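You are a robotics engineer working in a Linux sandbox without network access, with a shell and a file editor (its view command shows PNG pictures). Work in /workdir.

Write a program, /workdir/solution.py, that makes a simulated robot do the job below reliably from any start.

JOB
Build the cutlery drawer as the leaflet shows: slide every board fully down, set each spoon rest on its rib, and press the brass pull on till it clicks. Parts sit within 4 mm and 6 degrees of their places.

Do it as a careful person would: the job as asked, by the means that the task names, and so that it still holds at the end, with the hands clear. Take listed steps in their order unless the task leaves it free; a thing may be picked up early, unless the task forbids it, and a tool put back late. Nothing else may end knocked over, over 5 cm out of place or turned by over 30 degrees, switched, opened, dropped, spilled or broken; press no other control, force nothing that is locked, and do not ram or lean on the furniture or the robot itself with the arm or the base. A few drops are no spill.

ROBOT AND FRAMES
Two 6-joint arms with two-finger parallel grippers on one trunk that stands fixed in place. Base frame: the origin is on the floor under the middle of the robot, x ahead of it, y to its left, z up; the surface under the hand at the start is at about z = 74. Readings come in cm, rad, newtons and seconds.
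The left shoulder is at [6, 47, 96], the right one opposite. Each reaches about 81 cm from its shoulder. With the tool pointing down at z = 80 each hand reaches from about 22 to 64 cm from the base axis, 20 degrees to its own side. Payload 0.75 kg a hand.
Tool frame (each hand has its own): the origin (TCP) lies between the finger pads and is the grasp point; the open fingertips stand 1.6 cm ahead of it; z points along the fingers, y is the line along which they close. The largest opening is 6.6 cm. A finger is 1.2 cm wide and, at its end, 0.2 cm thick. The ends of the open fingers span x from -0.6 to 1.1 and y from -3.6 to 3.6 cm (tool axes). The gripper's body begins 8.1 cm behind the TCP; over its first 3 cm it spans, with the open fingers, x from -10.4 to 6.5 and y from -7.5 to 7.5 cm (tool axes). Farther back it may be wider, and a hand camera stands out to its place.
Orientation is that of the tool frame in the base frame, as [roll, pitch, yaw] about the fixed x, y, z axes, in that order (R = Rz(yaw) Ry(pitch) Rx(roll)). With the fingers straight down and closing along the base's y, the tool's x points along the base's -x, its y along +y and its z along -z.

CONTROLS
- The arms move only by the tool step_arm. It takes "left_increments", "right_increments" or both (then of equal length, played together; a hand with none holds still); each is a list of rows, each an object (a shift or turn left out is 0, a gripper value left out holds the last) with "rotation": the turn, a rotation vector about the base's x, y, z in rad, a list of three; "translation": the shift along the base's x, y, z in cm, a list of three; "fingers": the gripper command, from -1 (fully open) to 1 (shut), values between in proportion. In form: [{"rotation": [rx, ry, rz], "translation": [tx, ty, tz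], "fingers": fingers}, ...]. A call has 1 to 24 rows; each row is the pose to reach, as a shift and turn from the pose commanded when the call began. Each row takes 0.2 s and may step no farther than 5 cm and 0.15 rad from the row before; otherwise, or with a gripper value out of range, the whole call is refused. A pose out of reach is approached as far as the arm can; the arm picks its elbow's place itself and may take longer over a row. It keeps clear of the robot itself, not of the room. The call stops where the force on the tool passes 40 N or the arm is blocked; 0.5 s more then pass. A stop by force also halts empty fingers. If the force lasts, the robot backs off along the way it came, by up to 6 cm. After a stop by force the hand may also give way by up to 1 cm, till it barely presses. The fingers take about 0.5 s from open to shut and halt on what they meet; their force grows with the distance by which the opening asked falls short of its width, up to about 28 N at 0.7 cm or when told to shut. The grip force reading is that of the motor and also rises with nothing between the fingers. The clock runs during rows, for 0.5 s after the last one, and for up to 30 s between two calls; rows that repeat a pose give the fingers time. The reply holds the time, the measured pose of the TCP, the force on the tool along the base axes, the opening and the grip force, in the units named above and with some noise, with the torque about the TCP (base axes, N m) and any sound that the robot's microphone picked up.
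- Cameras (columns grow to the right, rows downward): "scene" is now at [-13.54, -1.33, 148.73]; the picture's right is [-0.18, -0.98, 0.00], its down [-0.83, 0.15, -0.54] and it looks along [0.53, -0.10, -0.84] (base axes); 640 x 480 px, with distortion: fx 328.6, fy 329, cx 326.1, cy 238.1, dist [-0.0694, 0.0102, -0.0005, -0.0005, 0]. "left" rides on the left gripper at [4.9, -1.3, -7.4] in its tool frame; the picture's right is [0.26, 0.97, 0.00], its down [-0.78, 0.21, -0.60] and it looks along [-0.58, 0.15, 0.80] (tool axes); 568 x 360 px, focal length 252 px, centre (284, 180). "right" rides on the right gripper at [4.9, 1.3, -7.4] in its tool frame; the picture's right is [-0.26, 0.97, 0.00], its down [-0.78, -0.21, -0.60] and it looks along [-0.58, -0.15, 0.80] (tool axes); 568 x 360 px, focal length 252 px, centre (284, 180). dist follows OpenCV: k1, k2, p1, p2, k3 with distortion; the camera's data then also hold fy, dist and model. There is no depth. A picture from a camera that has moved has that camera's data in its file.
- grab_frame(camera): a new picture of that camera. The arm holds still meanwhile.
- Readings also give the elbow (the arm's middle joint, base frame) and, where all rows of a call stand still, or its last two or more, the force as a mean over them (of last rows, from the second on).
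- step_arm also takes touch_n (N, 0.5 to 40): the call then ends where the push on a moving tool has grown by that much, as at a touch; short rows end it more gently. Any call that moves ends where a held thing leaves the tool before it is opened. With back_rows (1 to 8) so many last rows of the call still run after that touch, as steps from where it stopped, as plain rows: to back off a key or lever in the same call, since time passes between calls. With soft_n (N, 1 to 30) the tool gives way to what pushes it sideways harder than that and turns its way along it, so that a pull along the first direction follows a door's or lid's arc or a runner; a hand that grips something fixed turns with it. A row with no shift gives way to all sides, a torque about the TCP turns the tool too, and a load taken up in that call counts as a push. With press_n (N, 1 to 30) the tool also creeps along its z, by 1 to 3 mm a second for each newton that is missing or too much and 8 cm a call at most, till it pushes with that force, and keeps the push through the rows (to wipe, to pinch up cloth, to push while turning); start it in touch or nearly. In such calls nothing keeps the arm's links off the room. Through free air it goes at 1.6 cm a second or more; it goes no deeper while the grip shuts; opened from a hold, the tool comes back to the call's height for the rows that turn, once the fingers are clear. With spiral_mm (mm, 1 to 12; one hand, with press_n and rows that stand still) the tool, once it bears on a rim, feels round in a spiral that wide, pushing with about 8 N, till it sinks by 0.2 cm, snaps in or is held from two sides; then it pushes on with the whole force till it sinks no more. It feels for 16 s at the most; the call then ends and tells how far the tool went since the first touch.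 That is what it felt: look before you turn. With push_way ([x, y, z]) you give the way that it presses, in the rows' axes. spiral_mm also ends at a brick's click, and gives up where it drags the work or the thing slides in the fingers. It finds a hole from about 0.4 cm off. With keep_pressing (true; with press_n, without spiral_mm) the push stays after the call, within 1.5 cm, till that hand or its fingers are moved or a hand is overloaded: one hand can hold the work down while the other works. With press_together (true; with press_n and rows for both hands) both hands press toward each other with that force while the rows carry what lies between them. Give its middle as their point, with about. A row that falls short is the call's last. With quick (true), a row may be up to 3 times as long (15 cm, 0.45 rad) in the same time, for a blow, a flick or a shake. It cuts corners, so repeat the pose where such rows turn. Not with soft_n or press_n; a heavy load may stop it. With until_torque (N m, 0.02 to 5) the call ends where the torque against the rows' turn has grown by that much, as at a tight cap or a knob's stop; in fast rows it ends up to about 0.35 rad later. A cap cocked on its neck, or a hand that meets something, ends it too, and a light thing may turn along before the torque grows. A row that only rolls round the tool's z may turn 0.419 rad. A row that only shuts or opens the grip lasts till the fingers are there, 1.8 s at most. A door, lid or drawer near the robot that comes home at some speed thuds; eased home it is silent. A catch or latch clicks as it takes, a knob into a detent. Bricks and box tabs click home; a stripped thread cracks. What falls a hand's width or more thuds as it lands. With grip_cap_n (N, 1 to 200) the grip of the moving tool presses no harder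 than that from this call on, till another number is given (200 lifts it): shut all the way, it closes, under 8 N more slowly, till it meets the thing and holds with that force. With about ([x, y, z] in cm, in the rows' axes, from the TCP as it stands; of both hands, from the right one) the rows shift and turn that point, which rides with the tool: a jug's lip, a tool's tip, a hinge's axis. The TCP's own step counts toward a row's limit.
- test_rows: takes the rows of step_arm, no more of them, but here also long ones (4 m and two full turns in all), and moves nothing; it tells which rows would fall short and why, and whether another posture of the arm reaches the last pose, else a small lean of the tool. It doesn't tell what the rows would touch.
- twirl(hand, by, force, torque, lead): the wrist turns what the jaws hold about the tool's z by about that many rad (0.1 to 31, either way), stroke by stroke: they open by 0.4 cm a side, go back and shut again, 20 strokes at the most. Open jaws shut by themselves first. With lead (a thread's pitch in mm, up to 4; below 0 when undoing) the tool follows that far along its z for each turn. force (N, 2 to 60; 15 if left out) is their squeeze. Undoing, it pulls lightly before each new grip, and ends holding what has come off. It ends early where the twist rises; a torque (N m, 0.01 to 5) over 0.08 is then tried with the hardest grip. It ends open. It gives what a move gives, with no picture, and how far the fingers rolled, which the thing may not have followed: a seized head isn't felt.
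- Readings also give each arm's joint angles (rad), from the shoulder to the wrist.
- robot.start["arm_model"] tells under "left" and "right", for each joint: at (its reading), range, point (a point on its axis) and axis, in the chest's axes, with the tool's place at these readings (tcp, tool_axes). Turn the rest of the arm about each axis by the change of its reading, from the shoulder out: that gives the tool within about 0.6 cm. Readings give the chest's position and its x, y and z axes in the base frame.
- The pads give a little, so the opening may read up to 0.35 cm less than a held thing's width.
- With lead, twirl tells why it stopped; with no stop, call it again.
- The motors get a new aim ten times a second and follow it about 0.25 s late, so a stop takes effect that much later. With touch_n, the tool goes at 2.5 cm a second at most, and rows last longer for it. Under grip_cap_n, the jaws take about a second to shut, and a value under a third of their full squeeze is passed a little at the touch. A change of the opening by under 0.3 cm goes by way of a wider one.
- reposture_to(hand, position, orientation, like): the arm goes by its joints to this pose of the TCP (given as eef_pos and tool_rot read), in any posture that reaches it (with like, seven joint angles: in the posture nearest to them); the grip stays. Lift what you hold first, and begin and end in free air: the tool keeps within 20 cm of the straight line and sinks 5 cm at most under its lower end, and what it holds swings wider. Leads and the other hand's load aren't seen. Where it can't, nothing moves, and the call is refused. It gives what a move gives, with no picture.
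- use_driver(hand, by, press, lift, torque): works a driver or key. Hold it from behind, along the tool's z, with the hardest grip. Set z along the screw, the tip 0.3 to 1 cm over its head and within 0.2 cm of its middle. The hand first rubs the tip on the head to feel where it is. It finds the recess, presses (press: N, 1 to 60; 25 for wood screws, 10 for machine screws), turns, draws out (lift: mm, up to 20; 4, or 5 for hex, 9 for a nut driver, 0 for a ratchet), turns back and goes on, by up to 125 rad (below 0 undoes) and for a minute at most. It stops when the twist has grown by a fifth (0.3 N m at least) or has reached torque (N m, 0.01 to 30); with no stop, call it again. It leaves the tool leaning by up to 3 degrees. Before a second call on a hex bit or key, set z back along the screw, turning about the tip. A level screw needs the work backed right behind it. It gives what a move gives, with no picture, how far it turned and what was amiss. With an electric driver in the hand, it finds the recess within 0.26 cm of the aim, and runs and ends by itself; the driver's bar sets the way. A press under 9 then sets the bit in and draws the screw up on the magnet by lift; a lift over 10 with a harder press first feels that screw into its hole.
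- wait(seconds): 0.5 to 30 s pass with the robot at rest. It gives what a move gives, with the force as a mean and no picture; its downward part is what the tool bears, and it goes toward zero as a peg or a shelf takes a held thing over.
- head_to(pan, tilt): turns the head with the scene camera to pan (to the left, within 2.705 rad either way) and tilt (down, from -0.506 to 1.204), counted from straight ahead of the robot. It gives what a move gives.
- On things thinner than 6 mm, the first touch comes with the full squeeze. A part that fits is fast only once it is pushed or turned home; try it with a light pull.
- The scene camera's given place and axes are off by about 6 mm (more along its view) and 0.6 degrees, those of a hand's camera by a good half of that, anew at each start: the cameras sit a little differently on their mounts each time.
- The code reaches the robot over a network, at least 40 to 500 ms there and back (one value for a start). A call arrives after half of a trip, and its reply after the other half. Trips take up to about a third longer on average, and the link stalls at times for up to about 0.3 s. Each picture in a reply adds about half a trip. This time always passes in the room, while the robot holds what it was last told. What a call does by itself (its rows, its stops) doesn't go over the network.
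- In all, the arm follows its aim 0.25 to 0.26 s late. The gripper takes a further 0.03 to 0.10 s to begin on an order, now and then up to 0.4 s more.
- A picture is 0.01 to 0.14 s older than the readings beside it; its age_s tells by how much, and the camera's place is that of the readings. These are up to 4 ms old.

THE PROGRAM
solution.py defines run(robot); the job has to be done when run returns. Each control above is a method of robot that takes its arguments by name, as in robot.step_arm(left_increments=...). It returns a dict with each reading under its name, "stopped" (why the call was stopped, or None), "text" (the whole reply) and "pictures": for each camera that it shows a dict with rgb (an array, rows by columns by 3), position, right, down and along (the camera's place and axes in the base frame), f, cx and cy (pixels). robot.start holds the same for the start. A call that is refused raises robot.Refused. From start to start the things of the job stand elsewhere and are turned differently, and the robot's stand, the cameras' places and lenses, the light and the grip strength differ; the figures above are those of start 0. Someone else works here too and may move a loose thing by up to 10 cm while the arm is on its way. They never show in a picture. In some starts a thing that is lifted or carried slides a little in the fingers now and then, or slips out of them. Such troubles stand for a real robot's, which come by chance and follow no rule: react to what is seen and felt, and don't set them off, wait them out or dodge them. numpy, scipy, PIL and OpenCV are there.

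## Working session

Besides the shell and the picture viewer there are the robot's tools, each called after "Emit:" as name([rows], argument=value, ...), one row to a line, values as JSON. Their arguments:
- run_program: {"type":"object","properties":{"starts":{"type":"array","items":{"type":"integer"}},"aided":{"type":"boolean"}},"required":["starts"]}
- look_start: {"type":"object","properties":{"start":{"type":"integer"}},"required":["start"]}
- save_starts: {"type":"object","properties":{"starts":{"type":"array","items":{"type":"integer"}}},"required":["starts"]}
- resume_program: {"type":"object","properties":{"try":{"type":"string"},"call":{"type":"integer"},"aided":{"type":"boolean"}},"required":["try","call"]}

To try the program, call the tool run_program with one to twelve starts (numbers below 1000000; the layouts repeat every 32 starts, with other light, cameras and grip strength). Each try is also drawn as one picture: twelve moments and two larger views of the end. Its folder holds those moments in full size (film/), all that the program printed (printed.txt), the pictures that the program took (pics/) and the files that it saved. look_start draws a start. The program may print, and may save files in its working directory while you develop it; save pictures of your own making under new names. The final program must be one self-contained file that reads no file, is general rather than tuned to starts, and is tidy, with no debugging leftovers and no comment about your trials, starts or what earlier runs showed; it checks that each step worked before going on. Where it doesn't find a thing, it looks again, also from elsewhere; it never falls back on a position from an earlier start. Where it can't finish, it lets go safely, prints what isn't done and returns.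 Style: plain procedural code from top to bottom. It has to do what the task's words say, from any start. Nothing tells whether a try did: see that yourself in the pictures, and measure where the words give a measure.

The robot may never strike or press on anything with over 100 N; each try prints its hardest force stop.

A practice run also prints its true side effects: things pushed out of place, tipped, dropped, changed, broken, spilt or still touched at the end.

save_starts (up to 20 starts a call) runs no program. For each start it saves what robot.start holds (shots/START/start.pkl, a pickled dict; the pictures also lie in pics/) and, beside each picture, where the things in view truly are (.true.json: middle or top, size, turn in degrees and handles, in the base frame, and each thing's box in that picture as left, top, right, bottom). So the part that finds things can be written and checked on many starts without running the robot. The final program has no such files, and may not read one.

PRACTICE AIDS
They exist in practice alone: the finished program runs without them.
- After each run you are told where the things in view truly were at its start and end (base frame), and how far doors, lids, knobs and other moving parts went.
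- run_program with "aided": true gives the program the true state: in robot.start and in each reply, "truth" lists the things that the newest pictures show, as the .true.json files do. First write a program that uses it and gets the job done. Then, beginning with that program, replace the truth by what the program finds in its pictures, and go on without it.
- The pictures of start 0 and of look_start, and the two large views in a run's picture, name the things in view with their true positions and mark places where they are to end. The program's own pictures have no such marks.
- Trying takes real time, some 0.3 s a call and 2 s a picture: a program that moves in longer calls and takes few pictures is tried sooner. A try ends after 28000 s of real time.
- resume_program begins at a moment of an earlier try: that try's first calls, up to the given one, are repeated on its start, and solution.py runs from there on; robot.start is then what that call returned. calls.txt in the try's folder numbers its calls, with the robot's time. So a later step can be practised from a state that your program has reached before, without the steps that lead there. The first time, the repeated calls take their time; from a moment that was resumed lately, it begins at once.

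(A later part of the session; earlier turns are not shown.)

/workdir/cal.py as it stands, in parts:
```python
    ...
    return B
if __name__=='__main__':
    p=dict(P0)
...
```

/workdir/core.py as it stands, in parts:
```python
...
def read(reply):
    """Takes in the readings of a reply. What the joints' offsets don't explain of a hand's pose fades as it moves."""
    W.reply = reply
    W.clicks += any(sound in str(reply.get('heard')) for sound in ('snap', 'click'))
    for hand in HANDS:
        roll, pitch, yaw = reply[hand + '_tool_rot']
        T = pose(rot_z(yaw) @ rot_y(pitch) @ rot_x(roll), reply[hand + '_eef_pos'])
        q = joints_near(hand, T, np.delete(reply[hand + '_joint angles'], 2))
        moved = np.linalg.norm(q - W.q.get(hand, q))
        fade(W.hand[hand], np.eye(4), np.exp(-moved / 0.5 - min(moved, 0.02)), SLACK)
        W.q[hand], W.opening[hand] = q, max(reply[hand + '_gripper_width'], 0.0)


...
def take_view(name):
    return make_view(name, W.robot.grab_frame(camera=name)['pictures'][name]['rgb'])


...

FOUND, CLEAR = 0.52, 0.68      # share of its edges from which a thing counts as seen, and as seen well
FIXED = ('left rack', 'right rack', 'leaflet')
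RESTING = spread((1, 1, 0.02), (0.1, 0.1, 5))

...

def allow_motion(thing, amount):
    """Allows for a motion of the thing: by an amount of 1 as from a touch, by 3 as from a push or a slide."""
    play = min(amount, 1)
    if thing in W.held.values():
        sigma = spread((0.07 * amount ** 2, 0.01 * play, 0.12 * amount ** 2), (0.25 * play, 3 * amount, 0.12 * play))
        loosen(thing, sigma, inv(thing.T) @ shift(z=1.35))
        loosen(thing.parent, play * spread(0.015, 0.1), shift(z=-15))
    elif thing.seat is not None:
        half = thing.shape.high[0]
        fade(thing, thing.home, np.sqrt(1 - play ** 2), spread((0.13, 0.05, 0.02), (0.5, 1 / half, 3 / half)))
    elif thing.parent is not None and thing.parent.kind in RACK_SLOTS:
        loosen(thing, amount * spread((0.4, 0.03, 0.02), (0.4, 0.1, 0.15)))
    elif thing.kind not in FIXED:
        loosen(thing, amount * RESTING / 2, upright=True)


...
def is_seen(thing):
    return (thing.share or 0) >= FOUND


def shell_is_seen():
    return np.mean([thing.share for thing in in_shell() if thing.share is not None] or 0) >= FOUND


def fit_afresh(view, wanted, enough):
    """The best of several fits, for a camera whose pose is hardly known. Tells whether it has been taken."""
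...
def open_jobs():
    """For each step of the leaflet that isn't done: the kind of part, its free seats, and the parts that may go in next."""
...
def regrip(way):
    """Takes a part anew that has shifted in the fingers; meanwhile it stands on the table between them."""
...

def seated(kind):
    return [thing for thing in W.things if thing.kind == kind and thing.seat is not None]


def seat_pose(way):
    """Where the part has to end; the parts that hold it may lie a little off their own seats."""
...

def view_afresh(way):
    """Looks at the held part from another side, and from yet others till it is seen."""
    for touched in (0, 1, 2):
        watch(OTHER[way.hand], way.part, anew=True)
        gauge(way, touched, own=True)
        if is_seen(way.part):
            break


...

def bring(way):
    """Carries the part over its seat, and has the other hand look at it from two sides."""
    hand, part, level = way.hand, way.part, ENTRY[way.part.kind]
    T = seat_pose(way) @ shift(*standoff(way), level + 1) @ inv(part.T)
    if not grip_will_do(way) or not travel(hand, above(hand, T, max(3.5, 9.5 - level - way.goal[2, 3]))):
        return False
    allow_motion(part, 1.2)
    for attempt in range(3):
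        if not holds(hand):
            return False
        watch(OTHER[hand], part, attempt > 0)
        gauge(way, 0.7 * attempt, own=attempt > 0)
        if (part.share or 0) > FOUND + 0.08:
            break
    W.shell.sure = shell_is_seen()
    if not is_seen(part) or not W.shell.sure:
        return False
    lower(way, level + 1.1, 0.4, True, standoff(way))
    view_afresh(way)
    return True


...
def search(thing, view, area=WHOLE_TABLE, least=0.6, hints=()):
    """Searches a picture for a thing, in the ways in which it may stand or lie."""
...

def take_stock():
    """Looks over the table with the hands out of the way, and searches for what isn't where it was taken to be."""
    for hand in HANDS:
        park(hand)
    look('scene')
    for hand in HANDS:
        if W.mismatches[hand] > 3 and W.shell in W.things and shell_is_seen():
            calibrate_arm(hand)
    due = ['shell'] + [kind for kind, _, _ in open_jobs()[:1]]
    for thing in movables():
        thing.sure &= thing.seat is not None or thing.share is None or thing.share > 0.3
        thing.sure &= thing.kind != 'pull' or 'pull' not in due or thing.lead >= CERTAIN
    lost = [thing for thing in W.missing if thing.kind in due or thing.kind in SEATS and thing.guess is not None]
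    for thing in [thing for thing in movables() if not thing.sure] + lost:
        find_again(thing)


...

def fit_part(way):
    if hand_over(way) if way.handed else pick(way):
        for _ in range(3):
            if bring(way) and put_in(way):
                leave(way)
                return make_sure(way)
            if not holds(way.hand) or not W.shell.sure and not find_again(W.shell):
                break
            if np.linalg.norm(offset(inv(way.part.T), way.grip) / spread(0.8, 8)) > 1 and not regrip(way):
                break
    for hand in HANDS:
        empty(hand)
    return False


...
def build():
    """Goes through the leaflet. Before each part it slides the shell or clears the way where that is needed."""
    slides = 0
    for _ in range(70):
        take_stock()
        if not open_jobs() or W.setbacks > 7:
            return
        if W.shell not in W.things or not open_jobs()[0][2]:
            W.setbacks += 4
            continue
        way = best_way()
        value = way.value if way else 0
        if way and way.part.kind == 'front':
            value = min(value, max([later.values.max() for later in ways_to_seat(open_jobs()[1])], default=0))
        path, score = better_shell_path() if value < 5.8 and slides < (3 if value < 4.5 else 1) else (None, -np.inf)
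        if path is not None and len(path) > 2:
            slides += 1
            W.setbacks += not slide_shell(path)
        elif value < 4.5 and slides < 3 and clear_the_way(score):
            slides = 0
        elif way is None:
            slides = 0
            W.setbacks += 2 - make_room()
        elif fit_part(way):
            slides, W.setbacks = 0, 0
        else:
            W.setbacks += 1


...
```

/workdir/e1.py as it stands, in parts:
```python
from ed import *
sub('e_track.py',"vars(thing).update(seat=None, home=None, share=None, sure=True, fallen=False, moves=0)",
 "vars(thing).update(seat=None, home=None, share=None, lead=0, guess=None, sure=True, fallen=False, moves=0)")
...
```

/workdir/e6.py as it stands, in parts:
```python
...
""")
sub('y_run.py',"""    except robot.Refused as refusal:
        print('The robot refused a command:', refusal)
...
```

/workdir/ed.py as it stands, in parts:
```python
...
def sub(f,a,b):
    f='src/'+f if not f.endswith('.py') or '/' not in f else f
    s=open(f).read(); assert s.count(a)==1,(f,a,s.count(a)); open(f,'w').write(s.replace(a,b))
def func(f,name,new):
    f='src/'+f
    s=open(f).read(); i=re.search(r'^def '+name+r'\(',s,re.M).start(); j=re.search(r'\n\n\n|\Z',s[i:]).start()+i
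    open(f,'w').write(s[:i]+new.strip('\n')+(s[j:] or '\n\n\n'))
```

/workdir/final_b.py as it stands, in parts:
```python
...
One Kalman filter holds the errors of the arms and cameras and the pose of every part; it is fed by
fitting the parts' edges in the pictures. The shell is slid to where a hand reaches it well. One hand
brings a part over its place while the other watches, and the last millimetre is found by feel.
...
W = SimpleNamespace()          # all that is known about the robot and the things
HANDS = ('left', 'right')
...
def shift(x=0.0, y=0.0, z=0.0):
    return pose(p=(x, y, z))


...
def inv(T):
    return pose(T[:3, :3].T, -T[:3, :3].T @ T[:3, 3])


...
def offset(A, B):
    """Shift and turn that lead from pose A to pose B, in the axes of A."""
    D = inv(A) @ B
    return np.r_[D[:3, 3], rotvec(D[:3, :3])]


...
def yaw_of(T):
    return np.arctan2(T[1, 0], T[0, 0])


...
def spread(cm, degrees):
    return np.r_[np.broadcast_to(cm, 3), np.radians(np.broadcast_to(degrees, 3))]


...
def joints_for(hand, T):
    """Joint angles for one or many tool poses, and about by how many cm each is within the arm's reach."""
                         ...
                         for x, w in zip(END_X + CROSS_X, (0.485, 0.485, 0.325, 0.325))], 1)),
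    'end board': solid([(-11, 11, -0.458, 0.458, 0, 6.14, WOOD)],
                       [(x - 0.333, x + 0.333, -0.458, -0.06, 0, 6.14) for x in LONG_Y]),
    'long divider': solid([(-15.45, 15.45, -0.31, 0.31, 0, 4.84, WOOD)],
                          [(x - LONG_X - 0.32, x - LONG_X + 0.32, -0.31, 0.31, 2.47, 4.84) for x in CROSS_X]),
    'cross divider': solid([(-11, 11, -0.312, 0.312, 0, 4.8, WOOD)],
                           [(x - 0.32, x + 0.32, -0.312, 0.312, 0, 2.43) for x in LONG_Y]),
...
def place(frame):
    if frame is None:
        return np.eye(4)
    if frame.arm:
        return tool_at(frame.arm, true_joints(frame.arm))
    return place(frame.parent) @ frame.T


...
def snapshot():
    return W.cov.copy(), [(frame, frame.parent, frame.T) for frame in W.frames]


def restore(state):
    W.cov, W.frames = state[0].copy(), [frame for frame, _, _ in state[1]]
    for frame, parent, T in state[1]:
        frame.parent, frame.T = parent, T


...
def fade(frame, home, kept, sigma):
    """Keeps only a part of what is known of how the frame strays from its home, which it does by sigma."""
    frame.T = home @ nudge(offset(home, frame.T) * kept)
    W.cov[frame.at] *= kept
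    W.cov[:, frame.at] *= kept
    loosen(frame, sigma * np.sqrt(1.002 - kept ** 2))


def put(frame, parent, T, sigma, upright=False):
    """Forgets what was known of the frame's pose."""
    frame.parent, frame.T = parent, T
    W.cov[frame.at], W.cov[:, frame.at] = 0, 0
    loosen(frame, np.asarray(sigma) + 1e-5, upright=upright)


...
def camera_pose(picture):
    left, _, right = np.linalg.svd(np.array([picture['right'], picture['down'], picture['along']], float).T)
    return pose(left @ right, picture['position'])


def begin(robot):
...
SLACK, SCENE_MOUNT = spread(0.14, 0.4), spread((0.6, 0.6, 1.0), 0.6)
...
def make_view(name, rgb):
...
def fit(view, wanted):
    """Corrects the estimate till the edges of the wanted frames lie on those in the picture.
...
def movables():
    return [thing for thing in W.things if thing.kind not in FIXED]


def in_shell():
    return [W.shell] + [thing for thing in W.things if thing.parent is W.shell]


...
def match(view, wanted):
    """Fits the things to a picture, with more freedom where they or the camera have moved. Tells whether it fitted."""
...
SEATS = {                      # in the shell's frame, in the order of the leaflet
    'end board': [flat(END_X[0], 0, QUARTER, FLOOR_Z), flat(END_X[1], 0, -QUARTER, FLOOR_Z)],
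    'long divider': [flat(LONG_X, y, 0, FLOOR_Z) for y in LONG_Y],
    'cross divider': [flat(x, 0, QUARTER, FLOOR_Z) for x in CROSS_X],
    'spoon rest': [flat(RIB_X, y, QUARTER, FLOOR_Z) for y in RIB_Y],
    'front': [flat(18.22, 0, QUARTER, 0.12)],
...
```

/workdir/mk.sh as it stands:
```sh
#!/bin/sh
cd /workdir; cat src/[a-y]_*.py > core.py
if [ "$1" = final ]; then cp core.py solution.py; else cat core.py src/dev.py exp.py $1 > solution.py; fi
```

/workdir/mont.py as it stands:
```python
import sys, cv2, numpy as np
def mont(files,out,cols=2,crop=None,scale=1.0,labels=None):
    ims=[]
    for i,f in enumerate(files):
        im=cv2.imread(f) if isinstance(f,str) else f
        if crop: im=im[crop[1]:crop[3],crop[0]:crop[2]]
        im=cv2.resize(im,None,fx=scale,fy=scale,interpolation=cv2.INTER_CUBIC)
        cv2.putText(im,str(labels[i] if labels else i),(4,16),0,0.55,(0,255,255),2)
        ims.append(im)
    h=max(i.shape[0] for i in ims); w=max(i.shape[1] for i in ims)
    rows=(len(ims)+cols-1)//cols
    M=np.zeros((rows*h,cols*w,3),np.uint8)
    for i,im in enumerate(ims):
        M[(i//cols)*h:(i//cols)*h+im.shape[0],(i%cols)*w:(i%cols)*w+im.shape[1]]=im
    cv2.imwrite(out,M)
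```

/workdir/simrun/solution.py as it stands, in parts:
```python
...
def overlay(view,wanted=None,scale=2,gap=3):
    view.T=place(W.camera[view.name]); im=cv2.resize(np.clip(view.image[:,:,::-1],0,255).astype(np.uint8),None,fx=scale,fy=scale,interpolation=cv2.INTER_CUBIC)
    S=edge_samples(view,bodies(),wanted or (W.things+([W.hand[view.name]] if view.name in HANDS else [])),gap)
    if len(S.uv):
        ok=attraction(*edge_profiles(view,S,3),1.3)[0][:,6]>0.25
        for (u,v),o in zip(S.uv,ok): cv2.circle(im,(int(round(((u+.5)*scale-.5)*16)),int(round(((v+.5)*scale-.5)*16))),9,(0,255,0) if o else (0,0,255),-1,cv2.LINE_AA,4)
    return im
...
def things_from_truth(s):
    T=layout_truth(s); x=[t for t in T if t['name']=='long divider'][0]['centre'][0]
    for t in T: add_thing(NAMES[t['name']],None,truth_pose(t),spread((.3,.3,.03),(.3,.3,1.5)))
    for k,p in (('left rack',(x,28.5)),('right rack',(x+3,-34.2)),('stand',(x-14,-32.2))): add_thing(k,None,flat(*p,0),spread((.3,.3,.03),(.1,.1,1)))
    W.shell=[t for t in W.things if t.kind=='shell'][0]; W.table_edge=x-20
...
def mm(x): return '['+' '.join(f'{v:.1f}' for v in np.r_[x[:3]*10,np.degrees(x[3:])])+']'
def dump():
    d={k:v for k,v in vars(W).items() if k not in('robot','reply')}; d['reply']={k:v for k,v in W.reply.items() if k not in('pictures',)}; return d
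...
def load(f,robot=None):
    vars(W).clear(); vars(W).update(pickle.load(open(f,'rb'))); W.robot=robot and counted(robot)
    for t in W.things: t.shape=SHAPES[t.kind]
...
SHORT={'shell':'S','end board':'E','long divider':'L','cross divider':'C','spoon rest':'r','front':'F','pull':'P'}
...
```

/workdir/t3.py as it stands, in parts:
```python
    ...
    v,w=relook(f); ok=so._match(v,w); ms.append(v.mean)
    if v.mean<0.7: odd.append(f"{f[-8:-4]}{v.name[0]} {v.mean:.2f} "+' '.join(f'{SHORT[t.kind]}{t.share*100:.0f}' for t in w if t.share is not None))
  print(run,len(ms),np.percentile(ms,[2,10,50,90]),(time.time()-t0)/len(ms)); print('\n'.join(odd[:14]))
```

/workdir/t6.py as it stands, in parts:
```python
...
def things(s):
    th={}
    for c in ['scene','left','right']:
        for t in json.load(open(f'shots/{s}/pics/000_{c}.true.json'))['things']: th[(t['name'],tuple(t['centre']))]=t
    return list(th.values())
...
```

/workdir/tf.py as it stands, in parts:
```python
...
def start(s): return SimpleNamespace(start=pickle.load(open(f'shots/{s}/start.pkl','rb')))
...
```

```bash
cd /workdir && python - <<'E'
import re,glob,numpy as np
# shares of the shell and seated boards in the last look of each bring
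rows=[]
for f in sorted(glob.glob('runs/044_*/log.txt')):
    L=open(f).read().split('\n')
    for i,l in enumerate(L):
        if ' bring<' in l or 'view_afresh<bring' in l:
            m=L[i-1]
            if 'look#' in m: rows.append((f[14:-8],m.split('look#')[1]))
print(len(rows))
mins=[]
for s,m in rows:
    t=re.findall(r'([A-Za-z])(\d+)',m.split(' ',2)[2])
    rest=[(k,int(v)) for k,v in t[1:]]
    E=[v for k,v in rest if k=='E']
    if E: mins.append(min(E))
    if any(v<55 for k,v in rest): print(s,m)
print(np.percentile(mins,[0,1,5,20,50]))
S=[]
for f in sorted(glob.glob('runs/044_*/log.txt')):
    for l in open(f):
        if 'look#' in l and 'scene' in l:
            m=re.search(r'S(\d+)',l)
            if m: S.append(int(m.group(1)))
print(len(S),np.percentile(S,[0,1,5,20,50]))
E
grep "look#.*scene" runs/044_start2072/log.txt
```

```text
143
2056 278 right L75 S89 E49 E86 
2056 616 left r89 S97 E106 L103 L85 L97 C83 C88 r30 r49 
2056 622 left r83 S94 E70 E81 L84 L71 L111 C91 C108 r53 r84 
2056 807 left F92 S76 E74 L86 L89 L90 C95 C91 r84 r89 r87 r32 
2072 232 right L58 S90 E48 E94 
2072 277 right L81 S94 E93 E75 L49 
2072 720 left r95 S114 E92 L100 L92 L91 C102 r50 r57 
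2072 769 left F103 S92 E93 L49 L86 C87 C125 
370 361 right L36 S73 E71 E84 L44 
370 377 right L50 S94 E67 E46 L64 
370 391 right L37 S86 E74 E48 L44 
370 396 right L40 S64 E74 E52 L73 
370 463 left L85 S92 E43 E116 L63 L84 
370 469 left L52 S70 E76 E48 L76 
370 549 left C61 S95 E59 E54 L81 L81 L67 
440 386 right L67 S81 E41 L66 E96 
[41.   43.12 48.2  66.   79.  ]
440 [36. 49. 57. 65. 74.]
[159]   look#53 scene E80 E87 L79 L79 L78 C74 C75 r90 r74 r59 r75 S63 F74 P82 
[271]   look#104 scene E79 E87 L79 L79 L78 C73 C75 r91 r74 r59 r74 S64 F76 P85 
[299]   look#115 scene S69 E70 
[302]   look#118 scene S75 E41 
[306]   look#121 scene S71 E15 
[309]   look#124 scene S51 E11 REJECT
[313]   look#127 scene S72 E16 
[317]   look#130 scene S75 E12 
[320]   look#133 scene S74 E14 
[324]   look#136 scene S76 E2 
[327]   look#139 scene S79 
[332]   look#142 scene S73 
[335]   look#145 scene S70 
[339]   look#148 scene S63 
[343]   look#151 scene S66 E58 
[347]   look#154 scene S69 E68 
[351]   look#157 scene S73 E62 
[355]   look#160 scene S73 E53 
[358]   look#163 scene S77 E46 
[375]   look#172 scene E69 E86 L80 L78 L77 C75 C76 r92 r74 r61 r75 S76 F75 P78 
[457]   look#210 scene E68 E83 L80 L78 L79 C75 C75 r92 r74 r61 r75 S73 F77 P85 
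[576]   look#261 scene E63 E83 L67 L79 L78 C75 C76 r93 r74 r68 r76 S75 F76 P84 
[708]   look#318 scene E65 E87 L65 L66 L79 C75 C75 r93 r74 r61 r76 S74 F77 P84 
[811]   look#361 scene E65 E89 L65 L69 L69 C75 C75 r93 r73 r62 r76 S75 F76 P84 
[928]   look#407 scene E62 E89 L60 L65 L84 C73 C72 r93 r73 r63 r75 S76 F78 P84 
[946]   look#416 scene S70 E48 E82 L70 L73 L73 C75 
[950]   look#419 scene S70 E62 E89 L62 L75 L72 C75 
[953]   look#422 scene S74 E62 E87 L65 L74 L71 C76 
[957]   look#425 scene S74 E64 E84 L67 L72 L73 C75 
[961]   look#428 scene S74 E88 E79 L68 L63 L64 C69 
[964]   look#431 scene S73 E82 L52 L54 L59 C70 
[968]   look#434 scene S72 E32 E111 L53 L55 L46 C72 
[971]   look#437 scene S71 E64 E117 L51 L58 L43 C78 
[974]   look#440 scene S66 E71 E97 L45 L43 L46 C80 
[978]   look#443 scene S71 E65 E80 L47 L37 L46 C90 
[982]   look#446 scene S74 E78 E85 L46 L43 L55 C86 
[985]   look#449 scene S79 E72 E88 L33 L39 L63 C70 
[989]   look#452 scene S79 E82 E88 L30 L51 L56 C73 
[992]   look#455 scene S82 E90 E83 L46 L66 L62 C70 
[996]   look#458 scene S85 E99 E84 L68 L63 C74 
[999]   look#461 scene S83 E108 E82 L64 L65 C76 
[1002]   look#464 scene S83 E109 E82 L72 L67 C76 
[1004]   look#467 scene S85 E111 E82 L73 L62 C76 
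[1007]   look#470 scene S85 E111 E81 L64 L65 C76 
[1010]   look#473 scene S84 E107 E81 L72 L66 C74 
[1012]   look#476 scene S84 E107 E82 L66 L66 C77 
[1039]   look#491 scene S77 E52 E76 L59 L70 L79 C73 
[1043]   look#494 scene S77 E49 E76 L66 L74 L81 C65 
[1047]   look#497 scene S77 E50 E70 L60 L72 L79 C66 
[1050]   look#500 scene S70 E41 E14 L54 L69 L75 C11 
[1054]   look#503 scene S80 E64 E73 L68 L76 L83 C66 
[1058]   look#506 scene S79 E77 E60 L72 L79 L83 C74 
[1062]   look#509 scene S77 E88 E63 L74 L81 L86 C66 
[1065]   look#512 scene S73 E94 E60 L81 L84 L91 C60 
[1069]   look#515 scene S76 E98 E66 L81 L87 L122 C68 
[1073]   look#518 scene S65 E99 E58 L83 L119 L123 C56 
[1077]   look#521 scene S67 E99 E58 L150 L117 L77 C53 
[1080]   look#524 scene S74 E100 E59 L139 L86 L83 C63 
[1094]   look#532 scene E101 E58 L123 L93 L82 C76 C73 r93 r73 r63 r76 S77 F77 P85 
[1205]   look#575 scene E102 E59 L109 L88 L83 C74 C39 r93 r74 r60 r75 S78 F75 P80 
[1319]   look#619 scene E101 E60 L106 L63 L66 C71 C30 r86 r73 r61 r75 S79 F75 P84 
[1439]   look#665 scene E103 E64 L98 L66 L65 C71 C29 r88 r73 r83 r73 S80 F75 P84 
[1547]   look#708 scene E104 E58 L99 L79 L63 C71 C32 r89 r83 r85 r74 S80 F74 P79 
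[1658]   look#750 scene E105 E61 L102 L82 L64 C72 C32 r89 r84 r82 S82 F74 P81 
[1742]   look#789 scene E106 E67 L103 L62 L78 C72 C35 r88 r83 r81 S81 F84 P81 
[1754]   look#795 scene E105 E65 L103 L62 L79 C71 C33 r90 r87 r85 S82 F85 P1 
[1754]   look#796 scene E105 E64 L103 L62 L78 C70 C32 r89 r88 r85 S83 F85 
[1808]   look#818 scene E105 E66 L104 L62 L64 C71 C33 r90 r88 r86 S82 F85 P71 
[1897]   look#858 scene E101 E64 L99 L68 L63 C72 C35 r88 r86 r83 S82 F83 P65 
```

```bash
cd /workdir && ./mk.sh && cp solution.py devsol.py && cp final_b.py solution.py && cat > rb.py <<'E'
from devsol import *
import devsol as so, glob
from mont import mont
D='runs/045_start4099/pics/'
def pic(n,name=None):
    f=glob.glob(D+f'{n:03d}_{name or "*"}.png')[0]; p=json.load(open(f[:-3]+'json')); p['rgb']=cv2.imread(f)[:,:,::-1].copy(); p['name']=f.split('_')[-1][:-4]; return p
def setup():
    st=pickle.load(open('shots/3/start.pkl','rb')); st['pictures']['scene']=pic(357); begin(SimpleNamespace(start=st))
    things_from_truth(3); W.lens['scene'].tone=None
    used={}
    for t in W.things:
        if t.kind in('end board','long divider'): seat_it(t,used.setdefault(t.kind,0)); used[t.kind]+=1
def seat_it(t,s):
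    t.seat=s; t.home=SEATS[t.kind][s]; put(t,W.shell,t.home,spread(.05,.3))
def view_of(n):
    p=pic(n); h=p['name']
    if h in HANDS:
        W.q[h]=joints_for(h,camera_pose(p)@inv(W.camera[h].T))[0]; W.lens[h].K[0,0]=W.lens[h].K[1,1]=p['f']; fade(W.hand[h],np.eye(4),0,SLACK)
    else:
        for x in HANDS: W.q[x]=np.array([0,-.6,1.5,0,1.5,0.])
    return make_view(h,p['rgb'])
def sh(w): return ' '.join(f'{SHORT[t.kind]}{t.share*100:.0f}' for t in w if t.share is not None)
def at(): return place(W.shell)[:2,3].round(1),round(np.degrees(yaw_of(place(W.shell))),1)
if __name__=='__main__':
  setup(); ims=[]
  v=view_of(357); fit(v,[t for t in movables() if t not in in_shell()]); print(search(W.shell,v),W.shell.share,at()); T0=place(W.shell); match(v,movables()); print('357',sh(movables()),at()); ims.append(overlay(v)[300:700,400:1000]); s0=snapshot()
  C=[t for t in W.things if t.kind=='cross divider'][0]; seat_it(C,0)
  v=view_of(403); print(match(v,movables()),'403 from the old place',sh(in_shell()),at()); ims.append(overlay(v)[300:700,400:1000])
  seat_it(C,1); print(search(W.shell,v),W.shell.share,at()); match(v,movables()); print('403 right',sh(in_shell()),at()); T1=place(W.shell); ims.append(overlay(v)[300:700,400:1000])
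  print('moved',mm(offset(T0,T1)), 'seat0 before in new frame',(inv(T1)@T0@SEATS['cross divider'][0])[:3,3]); s1=snapshot()
  seat_it(C,0); match(v,movables()); print('403 wrong seat',sh(in_shell()),at())
  restore(s1); seat_it(C,0); W.shell.T=T1@shift(5.5); print(match(v,movables()),'403 shifted',sh(in_shell()),at()); ims.append(overlay(v)[300:700,400:1000])
  restore(s1); seat_it(C,1); pickle.dump((dump(),T0,T1),open('rb.pkl','wb'))
  mont(ims,'v/a.png',2)
E
rm -f v/a.png; time python rb.py
```

```text
Traceback (most recent call last):
  File "/workdir/rb.py", line 25, in <module>
    setup(); ims=[]
    ~~~~~^^
  File "/workdir/rb.py", line 8, in setup
    st=pickle.load(open('shots/3/start.pkl','rb')); st['pictures']['scene']=pic(357); begin(SimpleNamespace(start=st))
                                                                                      ~~~~~^^^^^^^^^^^^^^^^^^^^^^^^^^^
  File "/workdir/devsol.py", line 2784, in begin
    _begin(robot); W.calls=0; W.robot=counted(robot); W.t0=time.time()
                                      ~~~~~~~^^^^^^^
  File "/workdir/devsol.py", line 2717, in counted
    return SimpleNamespace(start=robot.start,Refused=robot.Refused,**{n:wrap_(n) for n in('step_arm','grab_frame','head_to','wait','test_rows','reposture_to')})
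                                                     ^^^^^^^^^^^^^
AttributeError: 'types.SimpleNamespace' object has no attribute 'Refused'

real	0m1.068s
user	0m0.870s
sys	0m0.161s
```

View /workdir/v/a.png

```text
The path /workdir/v/a.png does not exist. Please provide a valid path.
```

```bash
cd /workdir && cat core.py src/dev.py > devsol.py && sed -i 's/things_from_truth(3);/things_from_truth(3); W.layout=3;/' rb.py && rm -f v/a.png; time python rb.py
```

```text
[0]   find scene shell 0.73/0.02 True [34. -6.] -18,-31,0,9°
True 0.7304106679475804 (array([34.1, -5.9]), np.float64(-84.8))
357 C79 C84 r82 r60 r70 r76 F87 P84 S72 E73 E79 L86 L72 L52 (array([34.1, -5.9]), np.float64(-84.9))
False 403 from the old place S51 C51 E16 E3 L51 L51 L48 (array([34.1, -5.9]), np.float64(-84.9))
[0]   find scene shell 0.75/0.05 True [33. -1.] -30,20,0,17°
True 0.7463490821307748 (array([32.9, -0.8]), np.float64(-77.0))
403 right S69 E74 E78 L90 L75 L58 C74 (array([32.9, -0.8]), np.float64(-77.0))
moved [-52.3 -7.8 -0.0 -0.0 -0.0 7.8] seat0 before in new frame [ 9.08 -0.46  0.9 ]
403 wrong seat S68 E77 E82 L87 L70 L53 C15 (array([32.9, -0.8]), np.float64(-77.0))
True 403 shifted S55 E20 E3 L74 L58 L45 C74 (array([34.2, -6.2]), np.float64(-77.1))
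real	0m15.180s
user	0m28.254s
sys	0m0.423s
```

View /workdir/v/a.png

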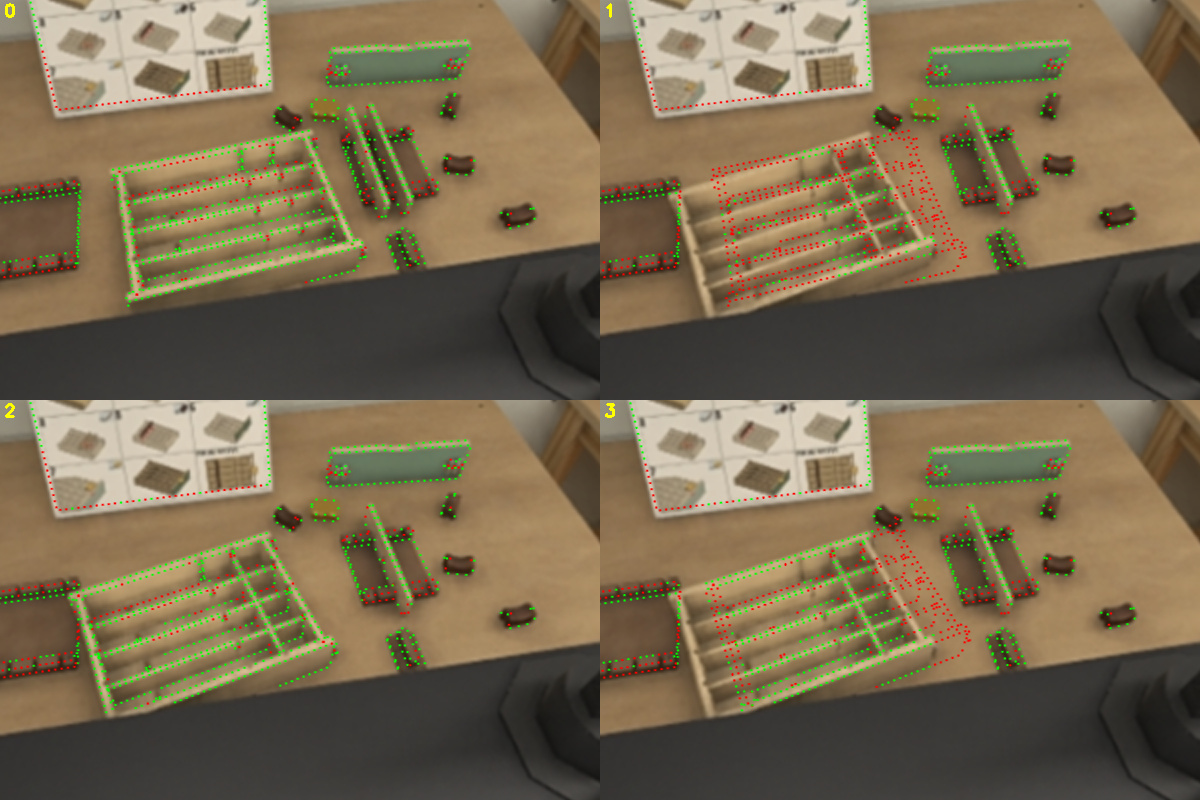

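```bash
cd /workdir && cat > rb2.py <<'E'
from rb import *
d,T0,T1=pickle.load(open('rb.pkl','rb')); vars(W).update(d); W.robot=None
C=[t for t in W.things if t.kind=='cross divider']; W.things.remove(C[1]); s0=snapshot()
for n in map(int,sys.argv[1:]):
    restore(s0); seat_it(C[0],1); z={368:10.,372:7.2,373:7.2,378:5.5}.get(n,0)
    if z: C[0].seat=None; put(C[0],W.shell,C[0].home@shift(z=z),spread(.7,3))
    W.opening['right']=6.6 if n==395 else .6
    v=view_of(n); ok=fit_afresh(v,in_shell(),0.6); match(v,in_shell()); print(n,v.name,ok,'true   ',sh(in_shell())); s1=snapshot()
    for dx,dy in ((5.5,0),(-5.5,0),(0,5.45)):
        restore(s1); W.shell.T=W.shell.T@shift(dx,dy); C[0].T=shift(-dx,-dy)@C[0].T
        print('    ',dx,dy,match(v,in_shell()),sh(in_shell()),shell_is_seen())
E
export OMP_NUM_THREADS=1 OPENBLAS_NUM_THREADS=1; (python rb2.py 368 372 373 387 > o1.txt 2>&1 &  python rb2.py 395 396 428 438 > o2.txt 2>&1; wait); cat o1.txt o2.txt
python - <<'E'
import re,glob,numpy as np
A,B,rej=[],[],0
for f in sorted(glob.glob('runs/044_*/log.txt')):
    L=open(f).read().split('\n')
    for i,l in enumerate(L):
        if ' bring<' in l and 'look#' in L[i-1]:
            t=re.findall(r'([A-Za-z])(\d+)',L[i-1].split('look#')[1].split(' ',2)[2])[1:]
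            E=[int(v) for k,v in t if k=='E']
            if len(t)>1: A.append(max(E) if E else -1)
        if 'look#' in l and 'scene' in l and ' r' in l.split('scene')[1]:
            t=re.findall(r'([A-Za-z])(\d+)',l.split('scene')[1]); B.append([max([int(v) for k,v in t if k==c],default=-1) for c in 'ES']); rej+='REJECT' in l
            if 'REJECT' in l: print(f,l)
print(sorted(A)[:15],len(A)); print(len(B),rej,np.sort(B,0)[:6].T)
E
```

```text
[0]   afresh left True [ 33.  20. -13. -30. -11. -20.] 1.5
368 left True true    S75 C64 E46 L88 L96 L129
     5.5 0 True S59 C54 L96 L99 L159 True
     -5.5 0 True S62 C67 E21 L75 L88 L111 True
     0 5.45 True S14 C64 E26 L67 L130 L45 True
[0]   afresh right True [-21. -12.  -6.  38.  44. -14.] -0.1
372 right True true    S52 C45 E74 L70 L68 L74
     5.5 0 True S33 C45 E13 E6 L36 L50 L64 False
     -5.5 0 True S39 C53 E12 L81 L69 L79 True
     0 5.45 True S29 C43 E65 L69 L71 L4 False
[0]   afresh left True [ 33.  13.  -4. -50. -16.  -4.] 0.7
373 left True true    S93 C96 E93 L85 L94 L99
     5.5 0 True S77 C86 E30 L88 L98 L101 True
     -5.5 0 True S70 C73 E25 L87 L90 L89 True
     0 5.45 True S24 C97 E15 L94 L97 L9 True
[0]   afresh left True [ 33.  13.  -3. -51. -17.  -4.] 0.7
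387 left True true    S91 C86 E75 L68 L73 L97
     5.5 0 True S65 C85 E23 L60 L59 L72 True
     -5.5 0 True S70 C76 E27 L77 L69 L100 True
     0 5.45 True S22 C81 E58 L71 L97 L6 True
[0]   afresh right True [-23. -11. -10.  40.  47. -20.] -0.1
395 right True true    S79 C84 E82 L95 L73 L66
     5.5 0 True S46 C84 E16 E10 L59 L59 L52 False
     -5.5 0 True S68 C68 E6 L98 L71 L68 True
     0 5.45 True S20 C86 E68 L70 L66 L21 True
[0]   afresh left True [  1.  18.  -5. -65. -16.  -6.] -1.3
396 left True true    S97 C96 E92 E85 L105 L84 L68
     5.5 0 True S84 C96 E11 E14 L92 L80 L62 True
     -5.5 0 True S84 C99 E50 E23 L90 L68 L72 True
     0 5.45 True S28 C85 E95 E91 L84 L68 L24 True
[0]   afresh left True [ 34.   3.   9. -52. -19.  -6.] 0.8
428 left True true    S100 C100 E82 E91 L89 L96 L98
     5.5 0 True S73 C99 E10 E13 L91 L86 L86 True
     -5.5 0 True S84 C161 E7 E28 L66 L70 L63 True
     0 5.45 True S100 C100 E77 E93 L88 L96 L97 True
[0]   afresh left True [ 23.  27. -12. -22. -10. -39.] 1.4
438 left True true    S70 C96 E23 L71 L49 L57
     5.5 0 True S47 C96 E8 E7 L62 L45 L50 False
     -5.5 0 True S61 C85 E12 L68 L49 L57 True
     0 5.45 True S24 C96 E18 L47 L57 L52 False
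[-1, 59, 61, 68, 73, 74, 79, 80, 83, 85, 85, 86, 86, 86, 86] 52
181 0 [[39 48 48 49 57 60]
 [36 42 56 57 57 58]]
```

```bash
cd /workdir && python - <<'E'
from ed import *
func('e_track.py','shell_is_seen','''def shell_is_seen():
    """Most edges still fit where the shell has been pushed on by a groove or a lane; its end boards or its walls then don't."""
    shares, ends = [[thing.share for thing in some if thing.share is not None] for some in (in_shell(), seated('end board'))]
    return np.mean(shares or 0) >= FOUND and min(shares[0], max(ends, default=1)) > FAINT
''')
sub('e_track.py',"FOUND, CLEAR = 0.52, 0.68      # share of its edges from which a thing counts as seen, and as seen well\n",
 "FOUND, CLEAR = 0.52, 0.68      # share of its edges from which a thing counts as seen, and as seen well\nFAINT = 0.36                   # share of its edges that may be found where it is not\n")
sub('i_seat.py','''def seated(kind):
    return [thing for thing in W.things if thing.kind == kind and thing.seat is not None]


''','')
sub('e_track.py','''def allow_motion(''','''def seated(kind):
    return [thing for thing in W.things if thing.kind == kind and thing.seat is not None]


def allow_motion(''')
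sub('i_seat.py','''def bring(way):
    """Carries the part over its seat, and has the other hand look at it from two sides."""''','''def bring(way, stand):
    """Carries the part over its seat, and has the other hand look from two sides whether the shell has kept its stand."""''')
sub('i_seat.py','''    W.shell.sure = shell_is_seen()
    if not is_seen(part)''','''    W.shell.sure = shell_is_seen() and np.linalg.norm(offset(stand, place(W.shell)) / spread(1.5, 3)) < 1
    if not is_seen(part)''')
sub('i_seat.py','''    view_afresh(way)
    return True
''','''    view_afresh(way)
    W.shell.sure = shell_is_seen() or not is_seen(part)
    return W.shell.sure
''')
sub('y_run.py','''def fit_part(way):
    if hand''','''def fit_part(way):
    stand = place(W.shell)
    if hand''')
sub('y_run.py','if bring(way) and','if bring(way, stand) and')
sub('y_run.py','''not regrip(way):
                break
''','''not regrip(way):
                break
            stand = place(W.shell)
''')
sub('y_run.py','''def take_stock():''','''PATIENCE = 1800                # seconds for which one part is tried


def recount(kind, free):
    """Counts a part for a free seat if it is plainly seen there and not in its own."""
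    for part, seat in itertools.product(seated(kind), free):
        if part.share is not None and part.share < FOUND:
            view, start, jump = take_view('scene'), snapshot(), SEATS[kind][seat] @ inv(SEATS[kind][part.seat])
            part.T = jump @ part.T
            if (fit(view, [part])[0][0] or 0) > max(FOUND, part.share + 0.3):
                part.seat, part.home = seat, jump @ part.home
                return
            restore(start)


def take_stock():''')
sub('y_run.py','''    for hand in HANDS:
        if W.mismatches[hand] > 3 and W.shell in W.things and shell_is_seen():
''','''    W.shell.sure &= W.shell in W.things and shell_is_seen()
    if W.shell.sure and W.setbacks and open_jobs():
        recount(*open_jobs()[0][:2])
    for hand in HANDS:
        if W.mismatches[hand] > 3 and W.shell in W.things and shell_is_seen():
''')
sub('y_run.py','''    slides = 0
    for _ in range(70):
        take_stock()
        if not open_jobs() or W.setbacks > 7:''','''    slides, begun = 0, W.reply['time_s']
    for _ in range(70):
        take_stock()
        if not open_jobs() or W.setbacks > 7 or W.reply['time_s'] > begun + PATIENCE:''')
sub('y_run.py',"            slides, W.setbacks = 0, 0\n","            slides, W.setbacks, begun = 0, 0, W.reply['time_s']\n")
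E
cat src/[a-y]_*.py > core.py; diff final_b.py core.py; sed -n '13,20p;47,55p' src/c_estimate.py; grep -n "shell_is_seen\|\.sure" core.py; sed -n '/^def route/,/^def glide/p' src/f_motion.py; sed -n '/^def park/,/^$/p' src/f_motion.py
```

```text
772a773
> FAINT = 0.36                   # share of its edges that may be found where it is not
790a792,795
> def seated(kind):
>     return [thing for thing in W.things if thing.kind == kind and thing.seat is not None]
> 
> 
858c863,865
<     return np.mean([thing.share for thing in in_shell() if thing.share is not None] or 0) >= FOUND
---
>     """Most edges still fit where the shell has been pushed on by a groove or a lane; its end boards or its walls then don't."""
>     shares, ends = [[thing.share for thing in some if thing.share is not None] for some in (in_shell(), seated('end board'))]
>     return np.mean(shares or 0) >= FOUND and min(shares[0], max(ends, default=1)) > FAINT
2011,2014d2017
< def seated(kind):
<     return [thing for thing in W.things if thing.kind == kind and thing.seat is not None]
< 
< 
2312,2313c2315,2316
< def bring(way):
<     """Carries the part over its seat, and has the other hand look at it from two sides."""
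---
> def bring(way, stand):
>     """Carries the part over its seat, and has the other hand look from two sides whether the shell has kept its stand."""
2326c2329
<     W.shell.sure = shell_is_seen()
---
>     W.shell.sure = shell_is_seen() and np.linalg.norm(offset(stand, place(W.shell)) / spread(1.5, 3)) < 1
2331c2334,2335
<     return True
---
>     W.shell.sure = shell_is_seen() or not is_seen(part)
>     return W.shell.sure
2513a2518,2532
> PATIENCE = 1800                # seconds for which one part is tried
> 
> 
> def recount(kind, free):
>     """Counts a part for a free seat if it is plainly seen there and not in its own."""
>     for part, seat in itertools.product(seated(kind), free):
>         if part.share is not None and part.share < FOUND:
>             view, start, jump = take_view('scene'), snapshot(), SEATS[kind][seat] @ inv(SEATS[kind][part.seat])
>             part.T = jump @ part.T
>             if (fit(view, [part])[0][0] or 0) > max(FOUND, part.share + 0.3):
>                 part.seat, part.home = seat, jump @ part.home
>                 return
>             restore(start)
> 
> 
2518a2538,2540
>     W.shell.sure &= W.shell in W.things and shell_is_seen()
>     if W.shell.sure and W.setbacks and open_jobs():
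>         recount(*open_jobs()[0][:2])
2550a2573
>     stand = place(W.shell)
2553c2576
<             if bring(way) and put_in(way):
---
>             if bring(way, stand) and put_in(way):
2559a2583
>             stand = place(W.shell)
2620c2644
<     slides = 0
---
>     slides, begun = 0, W.reply['time_s']
2623c2647
<         if not open_jobs() or W.setbacks > 7:
---
>         if not open_jobs() or W.setbacks > 7 or W.reply['time_s'] > begun + PATIENCE:
2642c2666
<             slides, W.setbacks = 0, 0
---
>             slides, W.setbacks, begun = 0, 0, W.reply['time_s']
def place(frame):
    if frame is None:
        return np.eye(4)
    if frame.arm:
        return tool_at(frame.arm, true_joints(frame.arm))
    return place(frame.parent) @ frame.T


def snapshot():
    return W.cov.copy(), [(frame, frame.parent, frame.T) for frame in W.frames]


def restore(state):
    W.cov, W.frames = state[0].copy(), [frame for frame, _, _ in state[1]]
    for frame, parent, T in state[1]:
        frame.parent, frame.T = parent, T

862:def shell_is_seen():
1811:            thing.sure = seen
1823:    thing.sure = False
1908:    part.sure = is_seen(part) and not lying
1909:    part.fallen = not part.sure
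2311:    part.seat, part.sure = None, is_seen(part)
2329:    W.shell.sure = shell_is_seen() and np.linalg.norm(offset(stand, place(W.shell)) / spread(1.5, 3)) < 1
2330:    if not is_seen(part) or not W.shell.sure:
2334:    W.shell.sure = shell_is_seen() or not is_seen(part)
2335:    return W.shell.sure
2371:    thing.sure = found and kind in ('shell', 'spoon rest') and not thing.fallen and thing.share > 0.7 and thing.lead > 0.05
2396:    wanted, done = [thing for thing in movables() if thing.sure or thing is W.shell], 0
2428:            match(view, [other for other in movables() if other.sure])
2433:    thing.sure = hits >= misses
2434:    if not thing.sure:
2436:    return thing.sure
2509:    for thing in [thing for thing in W.things if not thing.sure]:
2538:    W.shell.sure &= W.shell in W.things and shell_is_seen()
2539:    if W.shell.sure and W.setbacks and open_jobs():
2542:        if W.mismatches[hand] > 3 and W.shell in W.things and shell_is_seen():
2546:        thing.sure &= thing.seat is not None or thing.share is None or thing.share > 0.3
2547:        thing.sure &= thing.kind != 'pull' or 'pull' not in due or thing.lead >= CERTAIN
2549:    for thing in [thing for thing in movables() if not thing.sure] + lost:
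2566:        part.sure, part.fallen = False, True
2579:            if not holds(way.hand) or not W.shell.sure and not find_again(W.shell):
def route(hand, goal):
    """Corners of a joint path to the goal that keeps clear of everything, or None."""
    start = true_joints(hand)
    ends = list(zip((start, goal), arm_room(hand, [start, goal])))
    if ends[1][1] < 0:
        return None
    stops = [raised(q, angle) for q in (start, goal) for angle in (0.1, 0.25, 0.45)] + [PARKED]
    stops += [above(hand, tool_at(hand, q), height) for q in (start, goal) for height in (4, 9)]
    for q in (start, goal, (start + goal) / 2):
        stops += [raised(q + W.random.normal(size=6) * [0.25, 0.15, 0.3, 0.2, 0.3, 0.5], 0.2) for _ in range(14)]
    stops = np.array(stops)
    stops = np.vstack([start, goal, stops[in_the_clear(hand, stops, ends)]])
    length, tested = cdist(stops, stops, w=[2, 3, 2, 1, 1, 0.5]) + 0.1, set()
    for _ in range(120):
        before, path = dijkstra(length, indices=0, return_predecessors=True)[1], [1]
        while before[path[0]] >= 0:
            path.insert(0, before[path[0]])
        for leg in sorted(set(zip(path, path[1:])) - tested):
            if not in_the_clear(hand, paced(hand, stops[list(leg)], 0.5), ends).all():
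                length[leg] = length[leg[::-1]] = 0
                break
            tested.add(leg)
        else:
            return stops[path] if len(path) > 1 else None
    return None


def travel(hand, goal, opening=None):
    """Takes the arm to a posture, sending the other one away if it is in the way."""
    if np.abs(goal - true_joints(hand)).max() < 0.03:
        return True
    corners, other = route(hand, goal), OTHER[hand]
    if corners is None and not W.held[other] and route(other, PARKED) is not None:
        park(other)
        corners = route(hand, goal)
    return corners is not None and drive(hand, paced(hand, corners, 0.75 if W.held[hand] else 1.0), opening)


def park(hand):
    """Takes the arm out of the way. There the robot is told the pose outright, so that its command is known exactly."""
    if np.abs(PARKED - true_joints(hand)).max() > 0.1 and travel(hand, PARKED):
        T = tool_at(hand, PARKED)
        angles = np.array([np.arctan2(T[2, 1], T[2, 2]), -np.arcsin(T[2, 0]), yaw_of(T)])
        read(W.robot.reposture_to(hand=hand, position=T[:3, 3].tolist(), orientation=angles.tolist(),
                                  like=np.insert(PARKED, 2, 0).tolist()))
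        W.aim[hand], W.friction[hand][:, 0] = T, SAG


def joints_to(hand, frame, T, q=None):
    """The posture, near the present one, that brings the hand or what it holds to T."""
    return joints_near(hand, T @ inv(place_in(frame, W.arm[hand])), true_joints(hand) if q is None else q)


def line(hand, frame, T, stride):
    """Postures that take the hand or what it holds straight to T, by about stride a row."""
    start, path = place(frame), [true_joints(hand)]
    way = offset(start, T)
    count = int(max(np.linalg.norm(way[:3]), 20 * np.linalg.norm(way[3:])) / stride) + 1
    for k in range(count):
        path.append(joints_to(hand, frame, between(start, T, (k + 1) / count), path[-1]))
    return path[1:]


def glide(hand, frame, T, stride=1.0, opening=None, free=True):
def park(hand):
    """Takes the arm out of the way. There the robot is told the pose outright, so that its command is known exactly."""
    if np.abs(PARKED - true_joints(hand)).max() > 0.1 and travel(hand, PARKED):
        T = tool_at(hand, PARKED)
        angles = np.array([np.arctan2(T[2, 1], T[2, 2]), -np.arcsin(T[2, 0]), yaw_of(T)])
        read(W.robot.reposture_to(hand=hand, position=T[:3, 3].tolist(), orientation=angles.tolist(),
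                                  like=np.insert(PARKED, 2, 0).tolist()))
        W.aim[hand], W.friction[hand][:, 0] = T, SAG
```

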